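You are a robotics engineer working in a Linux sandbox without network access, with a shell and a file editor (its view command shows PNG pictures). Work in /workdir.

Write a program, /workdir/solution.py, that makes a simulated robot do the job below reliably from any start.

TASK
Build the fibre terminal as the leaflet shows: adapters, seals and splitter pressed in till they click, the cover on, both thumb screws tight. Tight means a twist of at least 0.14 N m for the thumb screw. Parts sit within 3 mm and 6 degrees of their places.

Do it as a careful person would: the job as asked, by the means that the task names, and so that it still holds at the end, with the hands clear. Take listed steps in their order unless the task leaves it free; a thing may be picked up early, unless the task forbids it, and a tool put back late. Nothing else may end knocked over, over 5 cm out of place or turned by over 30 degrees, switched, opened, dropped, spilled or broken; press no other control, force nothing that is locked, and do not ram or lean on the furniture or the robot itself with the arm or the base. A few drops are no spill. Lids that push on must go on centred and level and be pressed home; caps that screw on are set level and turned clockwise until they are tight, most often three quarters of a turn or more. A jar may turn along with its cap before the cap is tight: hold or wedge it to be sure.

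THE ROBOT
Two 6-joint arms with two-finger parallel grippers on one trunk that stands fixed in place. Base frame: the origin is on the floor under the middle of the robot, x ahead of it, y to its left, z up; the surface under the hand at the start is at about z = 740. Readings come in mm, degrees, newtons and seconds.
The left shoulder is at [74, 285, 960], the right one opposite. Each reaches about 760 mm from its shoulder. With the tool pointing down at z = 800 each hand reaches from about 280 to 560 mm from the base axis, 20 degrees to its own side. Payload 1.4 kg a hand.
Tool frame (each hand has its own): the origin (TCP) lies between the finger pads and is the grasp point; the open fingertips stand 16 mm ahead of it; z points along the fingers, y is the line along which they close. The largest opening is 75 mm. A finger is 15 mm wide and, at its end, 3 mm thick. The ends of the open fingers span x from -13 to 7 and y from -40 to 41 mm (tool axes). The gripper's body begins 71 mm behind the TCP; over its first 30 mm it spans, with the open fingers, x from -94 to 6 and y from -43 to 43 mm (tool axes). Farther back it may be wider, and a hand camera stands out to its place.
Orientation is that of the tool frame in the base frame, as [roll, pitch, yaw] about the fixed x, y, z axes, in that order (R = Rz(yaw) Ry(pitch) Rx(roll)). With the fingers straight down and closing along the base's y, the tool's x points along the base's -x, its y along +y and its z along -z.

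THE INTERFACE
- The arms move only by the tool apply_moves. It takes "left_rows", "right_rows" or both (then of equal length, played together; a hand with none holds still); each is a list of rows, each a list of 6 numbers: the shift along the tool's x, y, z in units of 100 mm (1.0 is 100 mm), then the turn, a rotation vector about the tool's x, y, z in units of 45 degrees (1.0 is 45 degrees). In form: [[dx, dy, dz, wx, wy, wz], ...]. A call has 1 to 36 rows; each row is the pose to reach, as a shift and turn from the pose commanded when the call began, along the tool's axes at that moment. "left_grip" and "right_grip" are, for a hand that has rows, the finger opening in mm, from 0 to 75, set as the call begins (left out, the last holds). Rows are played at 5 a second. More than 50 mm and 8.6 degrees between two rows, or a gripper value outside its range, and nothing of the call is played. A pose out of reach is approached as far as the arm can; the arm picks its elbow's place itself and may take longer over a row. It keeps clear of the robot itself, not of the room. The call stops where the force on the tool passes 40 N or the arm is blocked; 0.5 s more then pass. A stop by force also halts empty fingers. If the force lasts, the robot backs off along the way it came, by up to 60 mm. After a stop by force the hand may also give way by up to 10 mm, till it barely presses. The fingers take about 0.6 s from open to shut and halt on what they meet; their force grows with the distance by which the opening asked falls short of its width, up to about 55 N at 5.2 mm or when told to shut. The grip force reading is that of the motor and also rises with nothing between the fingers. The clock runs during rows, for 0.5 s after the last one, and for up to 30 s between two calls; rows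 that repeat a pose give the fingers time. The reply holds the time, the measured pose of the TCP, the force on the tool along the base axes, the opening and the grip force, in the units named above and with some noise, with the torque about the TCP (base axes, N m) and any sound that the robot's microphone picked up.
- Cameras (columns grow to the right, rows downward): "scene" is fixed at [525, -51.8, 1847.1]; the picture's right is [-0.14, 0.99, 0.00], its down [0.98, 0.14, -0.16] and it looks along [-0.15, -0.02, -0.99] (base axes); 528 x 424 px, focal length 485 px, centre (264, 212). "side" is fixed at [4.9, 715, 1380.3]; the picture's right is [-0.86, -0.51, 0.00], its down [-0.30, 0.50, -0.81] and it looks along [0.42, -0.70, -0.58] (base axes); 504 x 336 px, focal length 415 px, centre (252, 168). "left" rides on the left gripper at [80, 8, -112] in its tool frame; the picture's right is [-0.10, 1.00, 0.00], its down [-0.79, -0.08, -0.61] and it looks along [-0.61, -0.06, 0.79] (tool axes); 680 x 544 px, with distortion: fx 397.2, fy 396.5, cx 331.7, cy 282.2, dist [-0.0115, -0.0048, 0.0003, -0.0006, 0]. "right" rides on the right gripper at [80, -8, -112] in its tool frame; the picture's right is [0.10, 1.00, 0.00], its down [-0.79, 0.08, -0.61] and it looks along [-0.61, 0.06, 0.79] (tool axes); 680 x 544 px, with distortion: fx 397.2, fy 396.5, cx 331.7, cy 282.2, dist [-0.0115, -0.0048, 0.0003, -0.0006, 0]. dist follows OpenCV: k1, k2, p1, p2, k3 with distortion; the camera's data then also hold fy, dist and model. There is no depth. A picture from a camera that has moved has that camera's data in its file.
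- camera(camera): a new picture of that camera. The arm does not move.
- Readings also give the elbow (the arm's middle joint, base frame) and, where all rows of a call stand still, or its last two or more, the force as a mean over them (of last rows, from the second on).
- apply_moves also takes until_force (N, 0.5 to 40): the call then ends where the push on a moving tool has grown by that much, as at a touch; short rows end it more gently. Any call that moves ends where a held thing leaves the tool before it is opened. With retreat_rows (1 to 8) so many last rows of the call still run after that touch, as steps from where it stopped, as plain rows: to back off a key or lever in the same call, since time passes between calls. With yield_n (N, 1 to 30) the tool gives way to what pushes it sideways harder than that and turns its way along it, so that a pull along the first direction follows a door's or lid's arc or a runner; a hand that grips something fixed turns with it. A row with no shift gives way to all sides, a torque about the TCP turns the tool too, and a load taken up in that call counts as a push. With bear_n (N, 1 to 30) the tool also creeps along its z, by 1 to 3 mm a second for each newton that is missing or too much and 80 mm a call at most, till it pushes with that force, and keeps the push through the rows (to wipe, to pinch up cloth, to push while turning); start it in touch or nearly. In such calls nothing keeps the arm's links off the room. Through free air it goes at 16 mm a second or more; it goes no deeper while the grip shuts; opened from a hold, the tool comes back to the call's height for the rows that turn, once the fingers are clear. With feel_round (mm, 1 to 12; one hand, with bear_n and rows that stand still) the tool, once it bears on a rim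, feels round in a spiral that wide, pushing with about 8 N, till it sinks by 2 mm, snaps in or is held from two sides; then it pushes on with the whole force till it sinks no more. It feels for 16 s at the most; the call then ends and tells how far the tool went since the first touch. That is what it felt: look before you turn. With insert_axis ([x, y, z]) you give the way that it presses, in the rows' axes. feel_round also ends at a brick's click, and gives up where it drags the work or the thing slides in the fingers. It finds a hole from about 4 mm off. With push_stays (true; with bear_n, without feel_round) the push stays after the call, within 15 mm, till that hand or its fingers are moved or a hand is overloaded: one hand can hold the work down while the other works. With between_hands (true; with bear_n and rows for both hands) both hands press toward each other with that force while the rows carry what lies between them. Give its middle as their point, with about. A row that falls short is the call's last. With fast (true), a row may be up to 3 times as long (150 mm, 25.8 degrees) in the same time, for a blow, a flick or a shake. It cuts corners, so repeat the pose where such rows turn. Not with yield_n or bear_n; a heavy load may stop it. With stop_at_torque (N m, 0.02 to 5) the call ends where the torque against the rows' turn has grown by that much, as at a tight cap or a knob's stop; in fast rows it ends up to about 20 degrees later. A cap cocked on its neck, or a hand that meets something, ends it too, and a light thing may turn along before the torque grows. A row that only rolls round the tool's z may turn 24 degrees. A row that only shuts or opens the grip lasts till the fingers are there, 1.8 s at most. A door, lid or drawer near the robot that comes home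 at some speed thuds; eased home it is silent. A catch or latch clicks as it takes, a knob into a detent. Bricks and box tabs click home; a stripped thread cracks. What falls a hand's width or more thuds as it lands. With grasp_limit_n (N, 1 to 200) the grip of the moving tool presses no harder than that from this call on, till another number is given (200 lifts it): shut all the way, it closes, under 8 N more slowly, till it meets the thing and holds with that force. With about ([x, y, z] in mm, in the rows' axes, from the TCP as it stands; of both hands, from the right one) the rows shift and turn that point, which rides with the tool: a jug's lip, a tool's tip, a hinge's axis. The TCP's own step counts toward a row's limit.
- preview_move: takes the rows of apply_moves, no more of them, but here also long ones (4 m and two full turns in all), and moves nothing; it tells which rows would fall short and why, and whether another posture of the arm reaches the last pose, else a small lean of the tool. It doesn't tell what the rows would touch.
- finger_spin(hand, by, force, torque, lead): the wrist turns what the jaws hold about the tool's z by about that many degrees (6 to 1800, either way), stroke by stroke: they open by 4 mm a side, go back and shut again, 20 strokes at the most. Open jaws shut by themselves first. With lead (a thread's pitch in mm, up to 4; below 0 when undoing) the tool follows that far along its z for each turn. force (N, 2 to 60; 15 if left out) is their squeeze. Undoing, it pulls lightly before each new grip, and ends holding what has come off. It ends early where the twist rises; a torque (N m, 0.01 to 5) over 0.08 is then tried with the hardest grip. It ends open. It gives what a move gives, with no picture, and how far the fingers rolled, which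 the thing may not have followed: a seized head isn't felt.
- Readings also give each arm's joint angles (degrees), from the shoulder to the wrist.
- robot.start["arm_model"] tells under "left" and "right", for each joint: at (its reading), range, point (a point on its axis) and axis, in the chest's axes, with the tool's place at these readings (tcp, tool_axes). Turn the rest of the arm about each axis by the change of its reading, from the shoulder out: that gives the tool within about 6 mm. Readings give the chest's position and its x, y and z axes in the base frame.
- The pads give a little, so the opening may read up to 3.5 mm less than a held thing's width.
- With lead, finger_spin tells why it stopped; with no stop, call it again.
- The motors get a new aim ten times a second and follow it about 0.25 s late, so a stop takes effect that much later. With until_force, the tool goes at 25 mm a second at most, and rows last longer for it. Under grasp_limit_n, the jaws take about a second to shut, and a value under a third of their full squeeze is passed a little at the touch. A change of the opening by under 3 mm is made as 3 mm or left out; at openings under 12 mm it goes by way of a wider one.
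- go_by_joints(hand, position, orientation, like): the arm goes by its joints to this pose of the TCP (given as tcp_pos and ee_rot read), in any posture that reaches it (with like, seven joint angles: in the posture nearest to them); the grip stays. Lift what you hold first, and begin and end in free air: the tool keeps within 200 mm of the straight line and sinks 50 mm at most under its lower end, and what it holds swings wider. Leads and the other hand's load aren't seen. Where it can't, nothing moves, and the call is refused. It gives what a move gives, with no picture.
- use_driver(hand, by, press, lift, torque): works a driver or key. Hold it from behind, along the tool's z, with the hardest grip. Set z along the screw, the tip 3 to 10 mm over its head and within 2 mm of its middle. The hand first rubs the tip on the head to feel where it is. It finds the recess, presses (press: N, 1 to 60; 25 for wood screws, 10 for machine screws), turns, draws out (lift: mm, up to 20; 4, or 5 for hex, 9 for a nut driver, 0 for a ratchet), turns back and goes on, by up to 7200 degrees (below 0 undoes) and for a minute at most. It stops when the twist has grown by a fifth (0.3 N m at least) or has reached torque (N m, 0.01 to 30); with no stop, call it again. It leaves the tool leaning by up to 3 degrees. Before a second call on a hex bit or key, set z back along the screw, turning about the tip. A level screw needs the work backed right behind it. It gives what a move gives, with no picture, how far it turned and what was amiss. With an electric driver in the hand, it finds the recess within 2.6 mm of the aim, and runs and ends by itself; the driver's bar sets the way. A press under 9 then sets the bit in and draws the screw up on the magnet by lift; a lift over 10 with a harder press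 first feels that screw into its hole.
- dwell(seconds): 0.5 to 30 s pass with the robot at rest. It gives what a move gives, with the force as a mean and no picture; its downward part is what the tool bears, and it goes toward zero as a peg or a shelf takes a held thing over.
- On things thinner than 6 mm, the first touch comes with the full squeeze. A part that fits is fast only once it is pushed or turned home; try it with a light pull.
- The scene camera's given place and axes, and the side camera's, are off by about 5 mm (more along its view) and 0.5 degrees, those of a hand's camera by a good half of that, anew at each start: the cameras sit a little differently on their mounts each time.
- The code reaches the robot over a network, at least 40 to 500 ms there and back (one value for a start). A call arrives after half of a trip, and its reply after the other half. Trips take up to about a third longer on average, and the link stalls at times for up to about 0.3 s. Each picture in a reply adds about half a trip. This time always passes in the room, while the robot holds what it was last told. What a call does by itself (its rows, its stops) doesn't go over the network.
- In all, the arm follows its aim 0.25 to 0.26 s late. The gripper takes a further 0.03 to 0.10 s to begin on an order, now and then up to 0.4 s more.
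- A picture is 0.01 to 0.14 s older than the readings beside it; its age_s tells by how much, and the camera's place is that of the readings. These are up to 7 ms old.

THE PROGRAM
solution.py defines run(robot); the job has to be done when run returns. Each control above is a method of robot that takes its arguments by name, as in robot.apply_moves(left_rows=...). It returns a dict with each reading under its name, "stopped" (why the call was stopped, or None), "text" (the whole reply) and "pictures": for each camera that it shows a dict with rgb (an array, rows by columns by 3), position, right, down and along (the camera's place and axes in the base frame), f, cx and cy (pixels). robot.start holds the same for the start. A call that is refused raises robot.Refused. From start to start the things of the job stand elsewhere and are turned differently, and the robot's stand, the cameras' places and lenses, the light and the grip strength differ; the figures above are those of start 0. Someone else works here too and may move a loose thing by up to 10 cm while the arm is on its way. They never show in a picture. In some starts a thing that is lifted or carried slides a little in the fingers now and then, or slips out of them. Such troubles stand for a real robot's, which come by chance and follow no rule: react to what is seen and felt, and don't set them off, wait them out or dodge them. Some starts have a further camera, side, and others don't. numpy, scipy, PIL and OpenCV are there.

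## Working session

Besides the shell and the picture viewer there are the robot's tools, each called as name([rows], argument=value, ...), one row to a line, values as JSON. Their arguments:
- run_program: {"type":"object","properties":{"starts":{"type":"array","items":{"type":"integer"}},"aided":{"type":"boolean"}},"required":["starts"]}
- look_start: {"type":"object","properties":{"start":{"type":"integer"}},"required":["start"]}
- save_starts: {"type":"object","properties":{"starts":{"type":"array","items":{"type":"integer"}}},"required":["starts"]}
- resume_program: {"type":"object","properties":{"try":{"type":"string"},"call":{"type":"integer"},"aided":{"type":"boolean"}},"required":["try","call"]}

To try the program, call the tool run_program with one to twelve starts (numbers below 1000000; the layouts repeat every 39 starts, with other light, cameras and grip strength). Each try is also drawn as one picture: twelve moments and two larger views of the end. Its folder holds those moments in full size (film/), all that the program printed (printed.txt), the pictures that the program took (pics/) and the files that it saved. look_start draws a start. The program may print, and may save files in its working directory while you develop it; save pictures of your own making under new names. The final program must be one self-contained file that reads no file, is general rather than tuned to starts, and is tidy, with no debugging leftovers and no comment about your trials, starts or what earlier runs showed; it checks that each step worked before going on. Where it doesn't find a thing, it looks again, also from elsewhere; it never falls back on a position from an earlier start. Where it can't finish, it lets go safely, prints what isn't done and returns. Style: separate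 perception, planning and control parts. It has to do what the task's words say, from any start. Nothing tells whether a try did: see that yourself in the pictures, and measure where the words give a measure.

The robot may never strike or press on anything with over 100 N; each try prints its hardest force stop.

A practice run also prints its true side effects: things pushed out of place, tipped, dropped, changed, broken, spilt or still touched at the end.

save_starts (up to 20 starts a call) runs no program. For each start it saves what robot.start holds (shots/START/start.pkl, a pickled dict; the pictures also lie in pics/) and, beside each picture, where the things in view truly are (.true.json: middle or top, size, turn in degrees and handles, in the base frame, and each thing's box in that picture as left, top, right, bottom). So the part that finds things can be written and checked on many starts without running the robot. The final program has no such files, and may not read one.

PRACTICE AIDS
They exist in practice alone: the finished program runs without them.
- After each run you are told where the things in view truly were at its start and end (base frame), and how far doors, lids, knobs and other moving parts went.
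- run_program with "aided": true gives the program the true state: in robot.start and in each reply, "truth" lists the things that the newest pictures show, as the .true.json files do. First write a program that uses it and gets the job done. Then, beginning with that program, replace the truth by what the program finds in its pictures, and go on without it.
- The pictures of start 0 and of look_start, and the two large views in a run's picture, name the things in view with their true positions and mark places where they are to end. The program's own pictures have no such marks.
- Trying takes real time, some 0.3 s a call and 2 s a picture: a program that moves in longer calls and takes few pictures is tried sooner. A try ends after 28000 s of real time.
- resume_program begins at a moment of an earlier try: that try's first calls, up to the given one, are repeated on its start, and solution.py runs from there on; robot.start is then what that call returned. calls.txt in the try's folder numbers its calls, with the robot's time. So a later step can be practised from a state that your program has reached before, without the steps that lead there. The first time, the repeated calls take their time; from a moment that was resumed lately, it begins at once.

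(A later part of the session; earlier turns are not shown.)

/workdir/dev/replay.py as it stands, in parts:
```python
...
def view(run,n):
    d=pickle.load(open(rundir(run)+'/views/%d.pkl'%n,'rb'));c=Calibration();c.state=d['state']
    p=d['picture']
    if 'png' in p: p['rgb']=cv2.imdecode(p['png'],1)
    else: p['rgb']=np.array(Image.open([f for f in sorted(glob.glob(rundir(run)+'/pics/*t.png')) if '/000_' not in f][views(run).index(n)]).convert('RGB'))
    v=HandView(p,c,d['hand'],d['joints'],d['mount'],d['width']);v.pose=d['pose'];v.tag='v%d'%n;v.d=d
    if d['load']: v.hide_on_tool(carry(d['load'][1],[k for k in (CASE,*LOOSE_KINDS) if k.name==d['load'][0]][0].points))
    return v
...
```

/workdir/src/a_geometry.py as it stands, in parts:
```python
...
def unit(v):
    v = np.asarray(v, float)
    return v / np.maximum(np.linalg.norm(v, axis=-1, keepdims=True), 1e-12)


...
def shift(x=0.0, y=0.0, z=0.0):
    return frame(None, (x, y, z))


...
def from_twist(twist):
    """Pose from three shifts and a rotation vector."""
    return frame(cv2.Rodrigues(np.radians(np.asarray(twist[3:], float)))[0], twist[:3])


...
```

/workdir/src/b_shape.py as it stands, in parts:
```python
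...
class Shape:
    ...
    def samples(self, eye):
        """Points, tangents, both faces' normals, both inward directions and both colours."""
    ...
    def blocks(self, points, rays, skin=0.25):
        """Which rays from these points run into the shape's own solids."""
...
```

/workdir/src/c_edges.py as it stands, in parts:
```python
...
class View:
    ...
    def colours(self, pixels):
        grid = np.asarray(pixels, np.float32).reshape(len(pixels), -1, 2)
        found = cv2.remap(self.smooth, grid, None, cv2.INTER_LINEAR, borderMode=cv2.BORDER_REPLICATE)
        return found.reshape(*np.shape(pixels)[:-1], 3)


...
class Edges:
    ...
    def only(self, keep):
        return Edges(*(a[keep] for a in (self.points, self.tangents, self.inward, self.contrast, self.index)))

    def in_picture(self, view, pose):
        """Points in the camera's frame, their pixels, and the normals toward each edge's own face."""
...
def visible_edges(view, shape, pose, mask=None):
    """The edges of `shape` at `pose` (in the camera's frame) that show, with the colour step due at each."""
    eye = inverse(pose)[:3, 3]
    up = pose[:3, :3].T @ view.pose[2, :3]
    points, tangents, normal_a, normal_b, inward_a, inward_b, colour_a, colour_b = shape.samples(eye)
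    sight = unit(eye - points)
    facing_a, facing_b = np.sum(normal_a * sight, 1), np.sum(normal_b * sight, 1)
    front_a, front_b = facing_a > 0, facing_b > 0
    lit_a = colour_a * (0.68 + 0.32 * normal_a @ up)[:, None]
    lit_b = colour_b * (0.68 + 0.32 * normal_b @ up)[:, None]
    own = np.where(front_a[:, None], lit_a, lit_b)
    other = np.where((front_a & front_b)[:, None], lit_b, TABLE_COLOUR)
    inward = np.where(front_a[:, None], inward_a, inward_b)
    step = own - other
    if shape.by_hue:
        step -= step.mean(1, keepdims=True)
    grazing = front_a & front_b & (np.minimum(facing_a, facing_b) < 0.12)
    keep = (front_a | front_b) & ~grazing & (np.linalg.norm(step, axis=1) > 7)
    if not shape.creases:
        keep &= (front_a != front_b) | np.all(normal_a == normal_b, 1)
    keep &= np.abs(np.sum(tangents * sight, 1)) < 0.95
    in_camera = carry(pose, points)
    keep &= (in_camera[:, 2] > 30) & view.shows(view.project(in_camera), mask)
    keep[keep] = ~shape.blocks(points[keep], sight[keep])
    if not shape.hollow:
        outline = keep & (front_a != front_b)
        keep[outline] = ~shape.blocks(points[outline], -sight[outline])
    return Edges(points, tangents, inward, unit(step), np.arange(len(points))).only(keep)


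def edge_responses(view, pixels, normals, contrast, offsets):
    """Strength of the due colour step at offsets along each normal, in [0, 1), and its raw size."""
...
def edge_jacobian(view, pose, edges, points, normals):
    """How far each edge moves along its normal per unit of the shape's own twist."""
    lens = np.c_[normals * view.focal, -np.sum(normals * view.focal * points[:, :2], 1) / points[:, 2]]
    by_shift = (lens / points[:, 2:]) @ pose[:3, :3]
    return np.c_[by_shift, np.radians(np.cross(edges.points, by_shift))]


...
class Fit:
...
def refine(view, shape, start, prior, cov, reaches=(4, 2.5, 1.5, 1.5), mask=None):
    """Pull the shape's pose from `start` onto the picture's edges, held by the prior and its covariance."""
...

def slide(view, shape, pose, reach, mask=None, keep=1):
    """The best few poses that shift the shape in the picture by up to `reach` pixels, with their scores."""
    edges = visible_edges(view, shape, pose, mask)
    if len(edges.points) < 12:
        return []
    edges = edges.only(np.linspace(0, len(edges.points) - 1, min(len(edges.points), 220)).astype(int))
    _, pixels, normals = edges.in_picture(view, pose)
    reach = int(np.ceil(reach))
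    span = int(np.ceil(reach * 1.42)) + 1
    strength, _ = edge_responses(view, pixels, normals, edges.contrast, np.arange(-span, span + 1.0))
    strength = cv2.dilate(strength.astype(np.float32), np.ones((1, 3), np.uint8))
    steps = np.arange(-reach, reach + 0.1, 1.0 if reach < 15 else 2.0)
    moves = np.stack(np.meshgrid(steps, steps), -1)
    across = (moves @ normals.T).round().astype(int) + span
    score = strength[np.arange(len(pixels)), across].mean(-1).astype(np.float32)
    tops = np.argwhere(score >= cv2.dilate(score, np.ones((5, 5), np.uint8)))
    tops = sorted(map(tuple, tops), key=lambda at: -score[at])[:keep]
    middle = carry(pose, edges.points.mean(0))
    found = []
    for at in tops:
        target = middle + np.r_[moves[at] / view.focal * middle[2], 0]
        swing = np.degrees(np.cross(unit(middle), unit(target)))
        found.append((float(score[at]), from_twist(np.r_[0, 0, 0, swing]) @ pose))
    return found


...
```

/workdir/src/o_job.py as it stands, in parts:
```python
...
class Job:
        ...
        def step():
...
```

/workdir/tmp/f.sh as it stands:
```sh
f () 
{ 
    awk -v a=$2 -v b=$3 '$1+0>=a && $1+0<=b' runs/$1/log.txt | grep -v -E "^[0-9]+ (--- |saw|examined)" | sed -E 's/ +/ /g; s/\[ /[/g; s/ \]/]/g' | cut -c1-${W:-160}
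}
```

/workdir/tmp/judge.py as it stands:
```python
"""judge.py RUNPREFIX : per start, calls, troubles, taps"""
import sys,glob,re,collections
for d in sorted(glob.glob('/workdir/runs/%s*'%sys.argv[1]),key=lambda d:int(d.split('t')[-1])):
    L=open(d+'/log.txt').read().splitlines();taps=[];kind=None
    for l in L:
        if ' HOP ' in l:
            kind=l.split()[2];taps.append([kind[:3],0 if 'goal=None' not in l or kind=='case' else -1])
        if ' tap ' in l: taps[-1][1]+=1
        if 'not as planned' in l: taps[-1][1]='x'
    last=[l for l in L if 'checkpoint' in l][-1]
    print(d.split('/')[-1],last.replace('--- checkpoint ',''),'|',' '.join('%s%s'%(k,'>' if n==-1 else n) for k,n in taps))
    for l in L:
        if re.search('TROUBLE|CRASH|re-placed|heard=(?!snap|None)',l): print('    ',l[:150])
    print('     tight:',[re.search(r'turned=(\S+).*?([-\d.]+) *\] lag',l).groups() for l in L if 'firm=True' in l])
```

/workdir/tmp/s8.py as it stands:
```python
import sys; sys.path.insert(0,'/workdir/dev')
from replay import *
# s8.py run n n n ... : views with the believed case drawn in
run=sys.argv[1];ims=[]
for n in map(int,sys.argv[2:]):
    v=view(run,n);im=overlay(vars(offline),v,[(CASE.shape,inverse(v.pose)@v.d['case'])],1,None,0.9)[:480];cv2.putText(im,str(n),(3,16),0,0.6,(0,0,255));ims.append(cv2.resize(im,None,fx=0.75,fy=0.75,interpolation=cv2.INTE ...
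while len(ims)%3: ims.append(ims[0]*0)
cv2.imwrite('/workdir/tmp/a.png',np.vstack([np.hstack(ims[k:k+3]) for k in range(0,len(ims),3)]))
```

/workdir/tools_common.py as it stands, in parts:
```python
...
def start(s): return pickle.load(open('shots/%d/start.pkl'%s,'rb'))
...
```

```bash
cd /workdir && cat src/a_geometry.py | grep -E "^def |^[A-Z]|\"\"\"" ; cat src/b_shape.py; cat src/e_kinematics.py | grep -E "^def |^[A-Z]|\"\"\""; cat dev/replay.py; python tmp/judge.py 033
```

```text
X, Y, Z = np.eye(3)
def unit(v):
def frame(rotation=None, origin=(0, 0, 0)):
def shift(x=0.0, y=0.0, z=0.0):
def turn(axis, angle):
    """Pose of a turn about the x (0), y (1) or z (2) axis."""
def planar(x, y, z, yaw):
def inverse(pose):
def carry(pose, points):
def from_twist(twist):
    """Pose from three shifts and a rotation vector."""
def to_twist(pose):
def twist_map(pose):
    """Matrix that takes a small twist in the frame `pose` into the parent frame."""
def spread(sigmas, about=None):
    """Covariance of a twist with these deviations, given in the frame `about`."""
def blend(a, b, share):
def gap(a, b):
    """Distance and angle between two poses."""
def heading(vector):
def wrap(angle, period=360.0):
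def angle_between(a, b):
def raised(pose, height):
def corners(low, high):
def lattice(low, high, spacing):
    """Points that fill a box, at most `spacing` apart."""
def turns(count):
    """A stack of this many evenly spaced turns about z."""
# =============================================================================
# Shapes: edges to look for, and the solids that hide them
# =============================================================================

TABLE_COLOUR = (145, 148, 156)


class Shape:
    """Edge samples of a thing in its own frame.

    by_hue: only changes of hue count. creases: edges between two faces in view count.
    hollow: edges that are seen against the thing's own inside count.
    """

    def __init__(self, colour, spacing, by_hue=False, creases=True, hollow=False):
        self.colour, self.spacing = colour, spacing
        self.by_hue, self.creases, self.hollow = by_hue, creases, hollow
        self.runs, self.boxes, self.rods, self.outlines = [], [], [], []
        self.table = None

    def _add(self, points, *columns):
        columns = [np.broadcast_to(np.asarray(c, float), points.shape) for c in columns]
        self.runs.append(np.stack([points, *columns]))

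    def _edge(self, points, tangents, normal_a, normal_b):
        cos = np.sum(normal_a * normal_b, -1, keepdims=True)
        self._add(points, tangents, normal_a, normal_b, unit(cos * normal_a - normal_b),
                  unit(cos * normal_b - normal_a), self.colour, self.colour)

    def _line(self, start, end):
        start, end = np.array(start, float), np.array(end, float)
        count = max(1, round(np.linalg.norm(end - start) / self.spacing))
        return start + np.outer((np.arange(count) + 0.5) / count, end - start), unit(end - start)

    def _round(self, radius):
        count = 4 * max(3, round(radius * 1.6 / self.spacing))
        angles = (np.arange(count) + 0.5) * 2 * np.pi / count
        return np.c_[np.cos(angles), np.sin(angles), np.zeros(count)]

    def crease(self, start, end, normal_a, normal_b):
        """A straight convex edge between two faces."""
        self._edge(*self._line(start, end), unit(normal_a), unit(normal_b))

    def rim(self, corners, height, outward=1):
        """The edges of a top face along an anticlockwise path; outward is -1 round an opening."""
        for a, b in zip(corners, corners[1:]):
            self.crease((*a, height), (*b, height), Z, outward * unit([b[1] - a[1], a[0] - b[0], 0]))

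    def border(self, corners, height, inside, outside):
        """A change of colour on a top face, round an anticlockwise path."""
        for a, b in zip(corners, corners[1:]):
            points, tangent = self._line((*a, height), (*b, height))
            self._add(points, tangent, Z, Z, np.cross(Z, tangent), -np.cross(Z, tangent), inside, outside)

    def circle(self, x, y, height, radius, outward=1):
        """The round edge of a top face; outward is -1 round an opening."""
        radial = self._round(radius)
        self._edge(np.array([x, y, height]) + radius * radial, np.cross(Z, radial), Z, outward * radial)

    def spot(self, face, radius, inside, outside):
        """A round change of colour about the z axis of the frame `face`."""
        radial, normal = self._round(radius) @ face[:3, :3].T, face[:3, 2]
        self._add(face[:3, 3] + radius * radial, np.cross(normal, radial), normal, normal,
                  -radial, radial, inside, outside)

    def solid(self, low, high):
        self.boxes.append((low, high))

    def rod(self, x, y, bottom, top, radius):
        self.rods.append((x, y, bottom, top, radius))

    def prism(self, layers):
        """A convex solid with its edges, from upright rectangles (z, x0, y0, x1, y1), lowest first."""
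        rings = [np.array([(*corner, z) for corner in rectangle(*box)], float) for z, *box in layers]
        sides = [unit(np.cross(low[1:] - low[:-1], high[:-1] - low[:-1])) for low, high in zip(rings, rings[1:])]
        faces = [np.tile(-Z, (4, 1)), *sides, np.tile(Z, (4, 1))]
        for level, k in itertools.product(range(len(rings)), range(4)):
            self.crease(rings[level][k], rings[level][k + 1], faces[level + 1][k], faces[level][k])
            if level:
                self.crease(rings[level - 1][k], rings[level][k], faces[level][k], faces[level][k - 1])
        self.solid(np.min(rings, (0, 1)), np.max(rings, (0, 1)))

    def block(self, low, high):
        self.prism([(z, *low[:2], *high[:2]) for z in (low[2], high[2])])

    def lathe(self, profile, x=0.0, y=0.0):
        """A convex round solid with its edges, from (radius, z) pairs, lowest first."""
        slopes = [(0, -1), *((b[1] - a[1], a[0] - b[0]) for a, b in zip(profile, profile[1:])), (0, 1)]
        for (radius, z), below, above in zip(profile, slopes, slopes[1:]):
            radial = self._round(radius)
            normals = [unit(out * radial + up * Z) for out, up in (above, below)]
            self._edge(np.array([x, y, z]) + radius * radial, np.cross(Z, radial), *normals)
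        for (radius, bottom), (next_radius, top) in zip(profile, profile[1:]):
            self.rod(x, y, bottom, top, min(radius, next_radius))
            if radius == next_radius:
                self.outlines.append((x, y, bottom, top, radius))

    @cached_property
    def hulls(self):
        """The corners of each solid."""
        ring = turns(12)[:, :3, 0]
        drums = [np.concatenate([[x, y, z] + radius * ring for z in (bottom, top)])
                 for x, y, bottom, top, radius in self.rods]
        return [corners(*box) for box in self.boxes] + drums

    def samples(self, eye):
        """Points, tangents, both faces' normals, both inward directions and both colours."""
        if self.table is None:
            self.table = np.concatenate(self.runs, 1)
        parts = [self.table]
        for x, y, bottom, top, radius in self.outlines:
            away = np.array([eye[0] - x, eye[1] - y, 0])
            cos = min(radius / max(np.linalg.norm(away), 1e-6), 1.0)
            for side in (-1, 1):
                radial = cos * unit(away) + side * np.sqrt(1 - cos ** 2) * np.cross(Z, unit(away))
                points = self._line((x, y, bottom), (x, y, top))[0] + radius * radial
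                columns = (Z, unit(away), -unit(away), -radial, -radial, self.colour, self.colour)
                parts.append(np.stack([points, *(np.broadcast_to(c, points.shape) for c in columns)]))
        return np.concatenate(parts, 1)

    def blocks(self, points, rays, skin=0.25):
        """Which rays from these points run into the shape's own solids."""
        rays = np.where(np.abs(rays) < 1e-6, 1e-6, rays)
        hit = np.zeros(len(points), bool)
        if self.boxes:
            boxes = np.array(self.boxes, float)
            a = (boxes[:, 0] + skin - points[:, None]) / rays[:, None]
            b = (boxes[:, 1] - skin - points[:, None]) / rays[:, None]
            hit |= np.any(np.maximum(np.minimum(a, b).max(2), 1.0) < np.maximum(a, b).min(2), 1)
        for x, y, bottom, top, radius in self.rods:
            offset, flat = points[:, :2] - [x, y], np.sum(rays[:, :2] ** 2, 1)
            nearest = -np.sum(offset * rays[:, :2], 1) / flat
            inside = nearest ** 2 - (np.sum(offset ** 2, 1) - (radius - skin) ** 2) / flat
            half = np.sqrt(np.maximum(inside, 0))
            a, b = (bottom + skin - points[:, 2]) / rays[:, 2], (top - skin - points[:, 2]) / rays[:, 2]
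            enter = np.maximum(np.maximum(nearest - half, np.minimum(a, b)), 1.0)
            hit |= enter < np.minimum(nearest + half, np.maximum(a, b))
        return hit


def rectangle(x0, y0, x1, y1):
    return [(x0, y0), (x1, y0), (x1, y1), (x0, y1), (x0, y0)]
SIDES = {"left": -1, "right": 1}
JOINT_LOW = np.array([-148.0, -88, 18, -88, 2, -118])
JOINT_HIGH = np.array([173.0, 118, 150, 88, 178, 118])
JOINT_STIFFNESS = np.array([80.0, 80, 80, 10, 10, 10])  # N m a radian
UPPER_ARM, FOREARM, WRIST, TOOL = 264.0, (245.0, 60.0), 74.0, (44.0, 166.3)
def shoulder(hand):
def joint_frames(hand, joints):
    """The frame after each joint, and last the tool's."""
def forward(hand, joints):
def jacobian(hand, joints, point=(0, 0, 0)):
    """Shift of a point of the tool and turn of the tool, in base axes, per degree of each joint."""
def backward(hand, poses):
    """Joint angles for one tool pose or a stack of them; beyond reach the elbow reads as overstretched."""
def joint_room(joints):
    """Degrees left to the nearest joint limit."""
def pointing_down(position, yaw=0.0, tilt=0.0):
    """Tool pose with the fingers down and the camera on the -x side, tilted away from it, then turned."""
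import sys; sys.path.insert(0,'/workdir/dev')
from offline import *
import offline
from PIL import Image
def rundir(run): return (glob.glob('/workdir/runs/%s'%run)+glob.glob('/workdir/runs/%s*'%run))[0]
def picture(run,n):
    f=glob.glob(rundir(run)+'/pics/%03d_*.png'%n)[0];p=json.load(open(f[:-4]+'.json'));p['rgb']=np.array(Image.open(f).convert('RGB'));return p
def views(run): return sorted(int(os.path.basename(f)[:-4]) for f in glob.glob(rundir(run)+'/views/*.pkl'))
def view(run,n):
    d=pickle.load(open(rundir(run)+'/views/%d.pkl'%n,'rb'));c=Calibration();c.state=d['state']
    p=d['picture']
    if 'png' in p: p['rgb']=cv2.imdecode(p['png'],1)
    else: p['rgb']=np.array(Image.open([f for f in sorted(glob.glob(rundir(run)+'/pics/*t.png')) if '/000_' not in f][views(run).index(n)]).convert('RGB'))
    v=HandView(p,c,d['hand'],d['joints'],d['mount'],d['width']);v.pose=d['pose'];v.tag='v%d'%n;v.d=d
    if d['load']: v.hide_on_tool(carry(d['load'][1],[k for k in (CASE,*LOOSE_KINDS) if k.name==d['load'][0]][0].points))
    return v
def bgr(v): return np.ascontiguousarray(v.rgb.astype(np.uint8)[:,:,::-1])
from viz import overlay
KN={k.name:k for k in (CASE,*LOOSE_KINDS)}
def held_crop(run,n,r=70,S=3,g=0.7,mark=True):
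    v=view(run,n);d=v.d;k=KN[d['load'][0]];P=inverse(v.mount)@d['load'][1];c=v.project(carry(P,k.points)).mean(0)
    v=HandView(d['picture'],Calibration(),d['hand'],d['joints'],d['mount'],d['width']);v.pose=d['pose']
    im=overlay(vars(offline),v,[(k.shape,P)] if mark else [],S,(c[0]-r,c[1]-r,c[0]+r,c[1]+r),g);cv2.putText(im,str(n),(3,16),0,0.6,(0,0,255));return im
033_start1 652 t=1105.5 real=936.48 cpu=74.01 mb=430 | sea> cas0 ada1 ada1 ada1 ada2 sea1 sea> sea6 cap2 spo1 spl1 dec2 cov0 cov0 cov0 cov0 cov0 cov0 cov0 cov0
     481 case re-placed
     495 TROUBLE the case is not where it was
     499 case re-placed
     499 TROUBLE in recovery the place for the cover is taken
     524 TROUBLE the case is not where it was
     545 TROUBLE the left arm stopped short: stopped in row 5 (left hand): the held thing left the tool; the commanded pose is now the measured one
     562 TROUBLE the case is not where it was
     585 TROUBLE the case is not where it was
     607 TROUBLE the case is not where it was
     616 case re-placed
     629 TROUBLE the case is not where it was
     652 TROUBLE the case is not where it was
     655 TROUBLE in recovery the left arm stopped short: stopped in row 21 (left hand): the held thing left the tool; the commanded pose is now the measure
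     tight: []
033_start5 275 t=539.4 real=485.37 cpu=135.92 mb=411 | spl> scr> sea> scr> cas0 cas0 cas0 cas0
     140 TROUBLE the left arm stopped short: out of reach
     145 TROUBLE the case is not where it was
     184 case re-placed
     206 case re-placed
     216 TROUBLE the case is not where it was
     237 case re-placed
     259 case re-placed
     275 TROUBLE the case is not where it was
     tight: []
033_start9 1025 t=1869.1 real=2007.68 cpu=98.15 mb=439 | ada> spo> spl> cas0 ada1 ada2 ada1 ada> ada1 sea> sea6 sea> sea> sea1 cap1 spo1 spl1 dec1 cov> cov1 scr> scr2 scr> scr1
     tight: [('2190.0', '0.32'), ('2235.0', '0.29')]
033_start12 1011 t=1647.9 real=1783.97 cpu=85.08 mb=409 | ada1 ada1 ada2 adax ada> ada1 sea> sea2 sea> sea> sea1 cap1 spo2 spl2 dec1 cov11 scr> scr1 scr> scr1
     tight: [('2190.0', '0.3'), ('2235.0', '0.35')]
033_start18 739 t=1056.1 real=920.19 cpu=73.99 mb=419 | ada1 ada1 ada1 ada1 sea> sea3 sea> sea1 cap1 spo1 spl1 dec1 dec4 cov0 cov0 cov0 cov0 cov0 cov0 cov0 cov0
     469 TROUBLE the left arm stopped short: stopped in row 2 (left hand): the force on the tool passed its limit at 40 N (the readings are from after the 
     470 TROUBLE in recovery the left arm stopped short: stopped in row 3 (left hand): the force on the tool passed its limit at 40 N (the readings are fro
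     565 TROUBLE the case is not where it was
     588 TROUBLE the case is not where it was
     613 TROUBLE the case is not where it was
     640 TROUBLE the case is not where it was
     664 TROUBLE the case is not where it was
     691 TROUBLE the case is not where it was
     714 TROUBLE the case is not where it was
     739 TROUBLE the case is not where it was
     tight: []
033_start25 900 t=1375.7 real=1136.19 cpu=97.46 mb=477 | spl> scr> sea> cas0 ada1 ada2 ada2 ada> ada1 seax sea> sea> sea7 seax sea> sea1 cap1 spo> spo1 spl4 dec> dec1 cov> cov0 cov0 cov0 cov0 cov0 cov0 cov0 cov0
     338 case re-placed
     731 TROUBLE the case is not where it was
     756 TROUBLE the case is not where it was
     781 TROUBLE the case is not where it was
     803 TROUBLE the case is not where it was
     826 TROUBLE the case is not where it was
     851 TROUBLE the case is not where it was
     860 case re-placed
     876 TROUBLE the case is not where it was
     900 TROUBLE the case is not where it was
     tight: []
```

```bash
cd /workdir && . tmp/f.sh; W=170 f 033_start18 440 475; cat dev/viz.py | head -40; cat tmp/s3.py
```

```text
447 gripped deck width=51.5 due=52 off=[2.99 -0.47 0.2 0.22 -0.34 0.08]
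449 held deck v449 q=0.84 off=[0.57 0.08 0.2 -0.01 0.15 -0.12] seen=[0.57 0.09 0.2 -0.02 0.15 -0.12]
451 held deck v451 q=0.85 off=[0.57 0.08 0.2 -0.01 0.15 -0.12] seen=[0.66 0.04 0.11 0.1 0.19 -0.11]
451 case v451 quality=0.6 n=168 doubt=4.45 off=[9.29 6.99 0.72 -0.32 -0.12 0.26]
455 held deck v455 q=0.81 off=[1.3 0.31 4.46 0.69 2.4 0.11] seen=[1.29 0.31 4.46 0.68 2.4 0.11]
468 tap nudge=[0. 0.] miss=[-0.37 0.12] before=[0.58 0.99 3.6] after=[3.12 3.83 1.21]
469 REPLY heard=None stopped=stopped in row 2 (left hand): the force on the tool passed its limit at 40 N (the readings are from after the stop); the commanded pose is no
469 TROUBLE the left arm stopped short: stopped in row 2 (left hand): the force on the tool passed its limit at 40 N (the readings are from after the stop); the commanded
470 REPLY heard=None stopped=stopped in row 3 (left hand): the force on the tool passed its limit at 40 N (the readings are from after the stop); the commanded pose is no
470 TROUBLE in recovery the left arm stopped short: stopped in row 3 (left hand): the force on the tool passed its limit at 40 N (the readings are from after the stop); t
474 held deck v474 q=0.85 off=[1.3 0.31 4.46 0.69 2.4 0.11] seen=[1.17 0.08 5.71 0.17 1.4 -0.07]
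from tools_common import *
def overlay(ns,view,items,scale=2,box=None,g=1.0,mask=None):
    im=gamma(view.rgb[:,:,::-1].clip(0,255),g)
    im=cv2.resize(im,None,fx=scale,fy=scale,interpolation=cv2.INTER_CUBIC)
    for shape,pose in items:
        e=ns['visible_edges'](view,shape,pose,mask)
        if not len(e.points): continue
        _,px,n=e.in_picture(view,pose)
        off,st=ns['match_edges'](view,px,n,e.contrast,1.5)
        for p,o,s in zip(px,off,st):
            c=(0,160,0) if abs(o)<0.6 and s>0.3 else ((255,0,0) if abs(o)<1.5 and s>0.3 else (0,0,255))
            q=(p+0.5)*scale-0.5
            cv2.circle(im,(int(round(q[0]*8)),int(round(q[1]*8))),9,c,-1,cv2.LINE_AA,3)
    if box is not None: im=im[int(box[1]*scale):int(box[3]*scale),int(box[0]*scale):int(box[2]*scale)]
    return np.ascontiguousarray(im)
def ortho(ns,view,pose,z,x0,x1,y0,y1,s=6,grid=10):
    xs=np.arange(x0,x1,1/s);ys=np.arange(y1,y0,-1/s)
    P=np.stack([*np.meshgrid(xs,ys),np.full((len(ys),len(xs)),z)],-1)
    px=view.project(ns['carry'](pose,P)).astype(np.float32)
    im=cv2.remap(view.rgb,px,None,cv2.INTER_CUBIC).clip(0,255).astype(np.uint8)[:,:,::-1].copy()
    for x in range(int(np.ceil(x0/grid))*grid,int(x1),grid):
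        for y in range(int(np.ceil(y0/grid))*grid,int(y1),grid):
            cv2.drawMarker(im,(int(round((x-x0)*s)),int(round((y1-y)*s))),(0,0,255),cv2.MARKER_CROSS,5,1)
        cv2.putText(im,str(x),(int((x-x0)*s)-10,12),0,0.35,(255,0,0))
    for y in range(int(np.ceil(y0/grid))*grid,int(y1),grid): cv2.putText(im,str(y),(2,int((y1-y)*s)+4),0,0.35,(255,0,0))
    return im
import sys; sys.path.insert(0,'/workdir/dev')
from replay import *
run=sys.argv[1];a,b=int(sys.argv[2]),int(sys.argv[3])
MID={'screw':15,'seal':8.22,'adapter':4.65,'spool':9,'capsule':9,'splitter':7.75,'deck':6,'cover':17.5}
for n in views(run):
    if not a<=n<=b: continue
    d=pickle.load(open(rundir(run)+'/views/%d.pkl'%n,'rb'))
    if not d['load'] or d['load'][0]=='case': continue
    k=KN[d['load'][0]];ts=d['truth']
    tool=d['pose']@inverse(d['mount']);P=tool@d['load'][1]
    mine=carry(inverse(d['case'])@P,(0,0,MID[k.name]))
    cs=[t for t in ts if t['name']=='terminal case'];cv=[t for t in ts if t['name']=='terminal cover']
    c=[t for t in ts if KIND.get(t['name']) is k];
    if not cs or not c: print(n,'no truth',[t['name'] for t in ts]);continue
    C=planar(*cs[0]['centre'][:2],TABLE,cs[0]['yaw'])
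    t=min(c,key=lambda t:np.linalg.norm(t['centre']-P[:3,3]))
    true=carry(inverse(C),np.array(t['centre']))
    sight=(inverse(d['case'])[:3,:3]@unit(P[:3,3]-d['pose'][:3,3]))
    print(n,k.name,'mine',mine,'true-mine',true-mine,'tilt',t['tilt'],round(angle_between(P[:3,2],Z),1),'foot',t['foot_top_z'],'sight',sight, [ (x['centre'],x['foot_top_z']) for x in cv if k is SCREW][:0])
```

```bash
cd /workdir && . tmp/f.sh; W=170 f 033_start18 425 447; python tmp/s3.py 033_start18 440 500; python tmp/s8.py 033_start18 444 449 451 455 474 491 2>&1 | tail -3; ls runs/033_start18/views | sort -n | awk '$1+0>435 && $1+0<520' | tr '\n' ' '
```

```text
425 tap nudge=[2.2 0.] miss=[-0.42 0.13] before=[2.68 -1.11 3.32] after=[1.61 0.4 -4.6]
429 press force=4 off=[-0.19 0.35 0.09] read=[0.8 0.4 2.7] heard=None
430 press force=8 off=[-0.28 0.1 -0.99] read=[2. 2. 7.9] heard=None
431 press force=12 off=[-0.01 0.24 -1.85] read=[-1.4 -1. 10.] heard=None
432 press force=16 off=[-0.04 0.2 -2.52] read=[2.7 1.4 14.5] heard=None
433 REPLY heard=snap stopped=None
433 press force=20 off=[-0.47 0.13 -4.09] read=[-3.1 -0.4 17.3] heard=snap
434 pressed offset=[0.18 -1.23 -0.5] clicked=True entered=True
437 case v437 quality=0.65 n=308 doubt=4.33 off=[-0.48 0.24 -0.09 0.07 -0.03 0.29]
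437 in seat splitter q=0.91 n=162 off=[0.1 -0.07 -0.15 0.15 -0.13 0.07] top=-0.04
437 HOP deck left cost=2.62 at=[284.33 239.04 750.01] rolls=[0 0] tilt=0.0 askew=False goal=0 to=[426.34 -35.11]
447 gripped deck width=51.5 due=52 off=[2.99 -0.47 0.2 0.22 -0.34 0.08]
449 deck mine [-275.27 -137.22   53.89] true-mine [ 1.27 -0.78 -1.89] tilt 0 0.4 foot [786.0, 799.0] sight [ 0.51  0.   -0.86] []
451 deck mine [-1.64 -1.18 78.6 ] true-mine [-2.36 -3.82 -3.6 ] tilt 2 0.6 foot [808.0, 822.0] sight [ 0.51 -0.05 -0.86] []
455 deck mine [-2.77 -3.38 41.4 ] true-mine [9.77 7.38 1.6 ] tilt 0 1.2 foot [777.0, 789.0] sight [ 0.5  -0.05 -0.87] []
474 deck mine [ -65.77 -136.24   47.69] true-mine [53.77 38.24 29.31] tilt 8 1.9 foot [801.0, 833.0] sight [ 0.48 -0.18 -0.86] []
491 deck mine [ -63.2  -132.12   52.39] true-mine [ 8.2   6.12 -0.39] tilt 0 0.2 foot [786.0, 799.0] sight [ 0.64 -0.21 -0.74] []
493 deck mine [-1.13  0.74 80.68] true-mine [8.13 6.26 0.32] tilt 0 0.2 foot [815.0, 827.0] sight [ 0.67 -0.03 -0.74] []
497 deck mine [ 0.09  0.46 49.06] true-mine [ 2.91 -0.46 -1.06] tilt 0 0.2 foot [782.0, 795.0] sight [ 0.67 -0.04 -0.74] []
    d=pickle.load(open(rundir(run)+'/views/%d.pkl'%n,'rb'));c=Calibration();c.state=d['state']
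                  ~~~~^^^^^^^^^^^^^^^^^^^^^^^^^^^^^^^^^^^^
FileNotFoundError: [Errno 2] No such file or directory: '/workdir/runs/033_start18/views/444.pkl'
437.pkl 441.pkl 443.pkl 449.pkl 451.pkl 455.pkl 474.pkl 479.pkl 481.pkl 484.pkl 491.pkl 493.pkl 497.pkl 509.pkl 
```

```bash
cd /workdir && python tmp/s8.py 033_start18 449 451 455 474 493 497; sed -n '/^44[89]\|^45[0-9]\|^46[89]\|^47[0-4]/p' runs/033_start18/calls.txt | cut -c1-200 | head -30
```

```text
448 673.4 s apply_moves
449 673.9 s camera
450 677.2 s apply_moves
451 677.4 s camera
452 678.7 s apply_moves
453 680.4 s apply_moves
454 681.7 s apply_moves
455 681.9 s camera
456 683.8 s apply_moves
457 684.9 s apply_moves
458 686.0 s apply_moves
459 687.1 s apply_moves
468 697.8 s apply_moves
469 699.0 s apply_moves
470 700.8 s apply_moves
471 701.9 s apply_moves
472 702.8 s go_by_joints
473 705.3 s apply_moves
474 705.5 s camera
```

View /workdir/tmp/a.png

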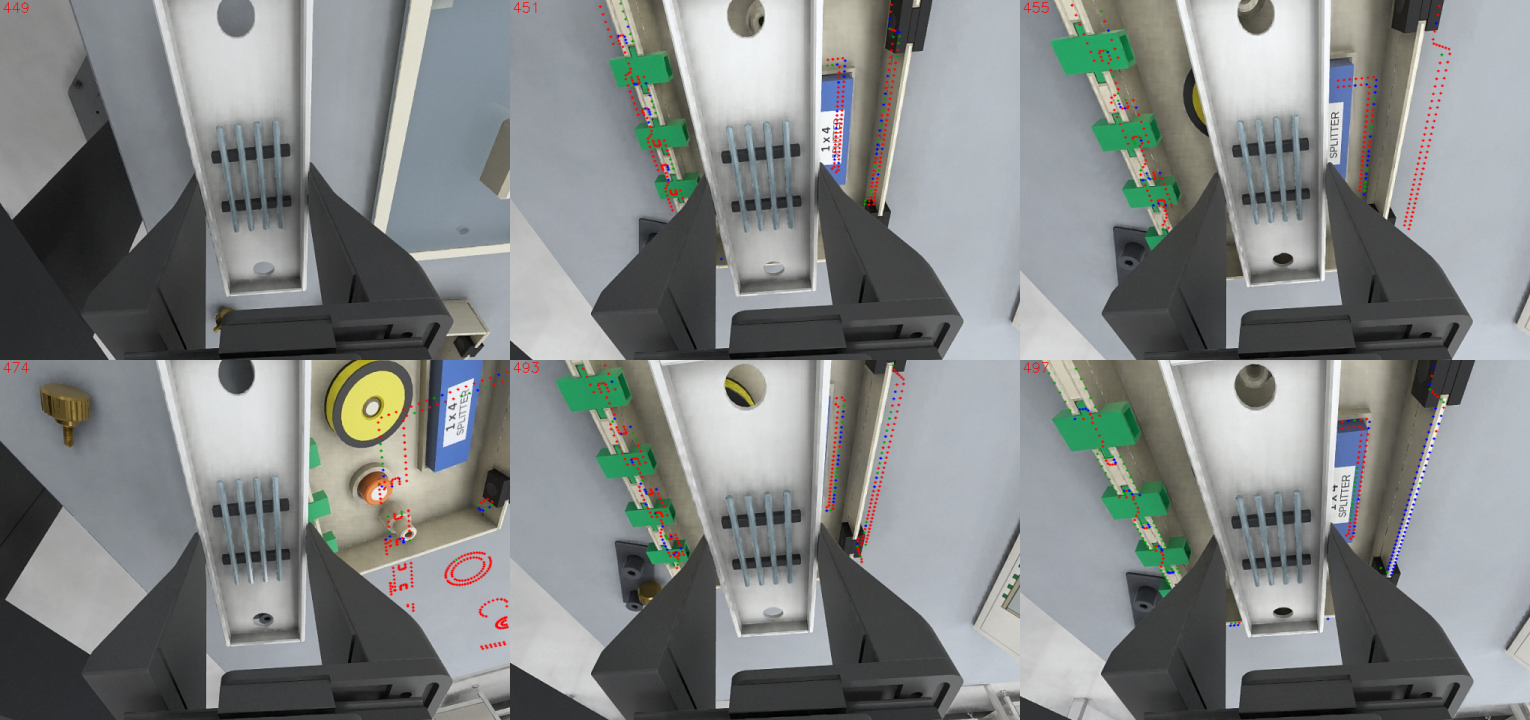

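```bash
cd /workdir && cp -r src tmp/src_ctx8 && sed -n 1,22p src/a_geometry.py && cat dev/offline.py | head -60 && python - <<'E'
import re
p='src/b_shape.py';s=open(p).read()
s=s.replace('''        self.colour, self.spacing = colour, spacing
        self.by_hue, self.creases, self.hollow = by_hue, creases, hollow
        self.runs, self.boxes, self.rods, self.outlines = [], [], [], []
        self.table = None

    def _add(self, points, *columns):
        columns = [np.broadcast_to(np.asarray(c, float), points.shape) for c in columns]
        self.runs.append(np.stack([points, *columns]))
''','''        self.colour, self.spacing, self.style = colour, spacing, (by_hue, creases, hollow)
        self.runs, self.boxes, self.rods, self.outlines = [], [], [], []
        self.table = None

    def _run(self, points, *columns):
        return np.stack([points, *(np.broadcast_to(np.asarray(c, float), points.shape) for c in (*columns, self.style))])

    def _add(self, points, *columns):
        self.runs.append(self._run(points, *columns))
''')
s=s.replace('''    @cached_property
    def hulls(self):''','''    def take_up(self, other, origin, edges=True):
        """Add another shape's solids at this origin, and its edges if they are to count."""
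        x, y, z = origin
        self.boxes += [np.add(box, origin) for box in other.boxes]
        self.rods += [np.add(rod, (x, y, z, z, 0)) for rod in other.rods]
        for run in other.runs if edges else ():
            self.runs.append(np.stack([run[0] + origin, *run[1:-1], np.maximum(run[-1], Z)]))

    @cached_property
    def hulls(self):''')
s=s.replace('''"""Points, tangents, both faces' normals, both inward directions and both colours."""''','''"""Points, tangents, both faces' normals, both inward directions, both colours and the style."""''')
s=s.replace('''                columns = (Z, unit(away), -unit(away), -radial, -radial, self.colour, self.colour)
                parts.append(np.stack([points, *(np.broadcast_to(c, points.shape) for c in columns)]))
''','''                parts.append(self._run(points, Z, unit(away), -unit(away), -radial, -radial, self.colour, self.colour))
''')
open(p,'w').write(s)

p='src/c_edges.py';s=open(p).read()
s=s.replace('''colour_a, colour_b = shape.samples(eye)
''','''colour_a, colour_b, style = shape.samples(eye)
    by_hue, creases, hollow = style.T > 0
''')
s=s.replace('''    if shape.by_hue:
        step -= step.mean(1, keepdims=True)
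''','''    step -= (by_hue * step.mean(1))[:, None]
''')
s=s.replace('''    if not shape.creases:
        keep &= (front_a != front_b) | np.all(normal_a == normal_b, 1)
''','''    keep &= creases | (front_a != front_b) | np.all(normal_a == normal_b, 1)
''')
s=s.replace('''    if not shape.hollow:
        outline = keep & (front_a != front_b)
        keep[outline] = ~shape.blocks(points[outline], -sight[outline])
''','''    outline = keep & ~hollow & (front_a != front_b)
    keep[outline] = ~shape.blocks(points[outline], -sight[outline])
''')
old=s[s.index('def slide('):]
new='''def slide(view, shape, pose, reach, mask=None, keep=1, flat=False):
    """The best few poses that shift the shape by up to `reach` pixels, with their scores.

    It is shifted across the picture, or if flat, along its own x and y.
    """
    edges = visible_edges(view, shape, pose, mask)
    if len(edges.points) < 12:
        return []
    edges = edges.only(np.linspace(0, len(edges.points) - 1, min(len(edges.points), 220)).astype(int))
    points, pixels, normals = edges.in_picture(view, pose)
    middle, reach = points.mean(0), int(np.ceil(reach))
    pixel = middle[2] / view.focal
    levers = edge_jacobian(view, pose, edges, points, normals)[:, :2] * pixel if flat else normals
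    steps = np.arange(-reach, reach + 0.1, 1.0 if reach < 15 else 2.0)
    moves = np.stack(np.meshgrid(steps, steps), -1)
    across = (moves @ levers.T).round().astype(int)
    span = np.abs(across).max() + 1
    strength, _ = edge_responses(view, pixels, normals, edges.contrast, np.arange(-span, span + 1.0))
    strength = cv2.dilate(strength.astype(np.float32), np.ones((1, 3), np.uint8))
    score = strength[np.arange(len(pixels)), across + span].mean(-1).astype(np.float32)
    tops = np.argwhere(score >= cv2.dilate(score, np.ones((5, 5), np.uint8)))
    found = []
    for at in sorted(map(tuple, tops), key=lambda at: -score[at])[:keep]:
        move = np.r_[moves[at] * pixel, 0]
        swing = np.degrees(np.cross(unit(middle), unit(middle + move)))
        found.append((float(score[at]), pose @ shift(*move) if flat else from_twist(np.r_[0, 0, 0, swing]) @ pose))
    return found


def search(view, shape, guesses, cov, reach, mask=None, tries=3, flat=False):
    """Best fit from any of the guessed poses, each of which may be `reach` pixels off."""
    keep = 1 if len(guesses) > 8 else 2
    starts = [(*start, guess) for guess in guesses for start in slide(view, shape, guess, reach, mask, keep, flat)]
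    starts.sort(key=lambda start: -start[0])
    fits = [refine(view, shape, pose, guess, cov, (6, 4, 2.5, 1.5, 1.5), mask) for _, pose, guess in starts[:tries]]
    return max(fits, key=lambda fit: fit.quality, default=Fit(guesses[0], cov, 0.0, 0))
'''
s=s.replace(old,new)
open(p,'w').write(s)
E
grep -n "by_hue\|\.creases\|\.hollow" src/*.py | grep -v "Shape("
```

```text
import itertools
from dataclasses import dataclass, replace
from functools import cached_property

import cv2
import numpy as np
from scipy.spatial.transform import Rotation

# =============================================================================
# Geometry. Poses are 4 x 4 matrices, in mm; angles are in degrees.
# =============================================================================

X, Y, Z = np.eye(3)


def unit(v):
    v = np.asarray(v, float)
    return v / np.maximum(np.linalg.norm(v, axis=-1, keepdims=True), 1e-12)


def frame(rotation=None, origin=(0, 0, 0)):
    pose = np.eye(4)
import sys,time; sys.path.insert(0,'/workdir/dev')
from load import load
def trace(*a,**k):
    if VERB: print(*a,*['%s=%s'%(n,np.round(v,2) if not isinstance(v,(str,type(None))) else v) for n,v in k.items()])
VERB=False
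load(globals(),['a_','b_','c_','d_','e_','f_','g_','i_','j_','k_','l_','m_'])
from tools_common import *
np.set_printoptions(linewidth=200,suppress=True,precision=2)
KIND={'flanged adapter':ADAPTER,'cable seal':SEAL,'thumb screw':SCREW,'splitter cassette':SPLITTER,'desiccant capsule':CAPSULE,'slack spool':SPOOL,'splice deck':DECK,'terminal cover':COVER,'screw holder':HOLDER,'terminal case':CASE}
def world_of(s,rng=None):
    w=World(Calibration());ts=[t for t in truth(s) if t['name'] in KIND]
    v=View(start(s)['pictures']['scene'])
    for t in ts:
        k=KIND[t['name']];x,y,z=t['centre']
        if k is CASE: w.calibration.place_landmark(planar(x,y,TABLE,t['yaw']),(1,1,1));continue
        rest=k.rests[1] if t['tilt'] else k.rests[0]
        w.loose.append(Thing(k,rest,planar(x,y,TABLE+(3.5 if z==754 else 0),t['yaw']+(180*rng.integers(2) if rng and k is SEAL else 0))))
        if k is SCREW: w.loose[-1].spot=w.loose[-1].spot@shift(0,-1)
        w.trodden|=footprint(w.loose[-1].points)
    w.trodden|=footprint(w.case.points)
    w.chart_table([v])
    # what the arms hide at the start is seen later
    P=Chart(v).paints;w.table|=largest(grown(grown(P['table']|grown(P['black'],40)&(GRID[...,0]>400),-4),4));w.table|=(GRID[...,0]<600)&(GRID[...,0]>400)&(GRID[...,1]>-480)
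    return w
def draw(w,terr=None,S=1):
    terr=terr or Terrain(w);h=terr.height-TABLE
    im=np.full((*CHART_SIZE,3),120,np.uint8);im[w.table]=(200,200,200);im[terr.ground]=(220,255,220)
    m=h>0;im[m]=np.stack([255-np.clip(h*4,0,255),np.zeros_like(h),np.clip(h*4,0,255)],-1)[m]
    return np.ascontiguousarray(im[::-1,::-1])
src/b_shape.py:11:    by_hue: only changes of hue count. creases: edges between two faces in view count.
src/b_shape.py:15:    def __init__(self, colour, spacing, by_hue=False, creases=True, hollow=False):
src/b_shape.py:16:        self.colour, self.spacing, self.style = colour, spacing, (by_hue, creases, hollow)
src/c_edges.py:79:    by_hue, creases, hollow = style.T > 0
src/c_edges.py:89:    step -= (by_hue * step.mean(1))[:, None]
```

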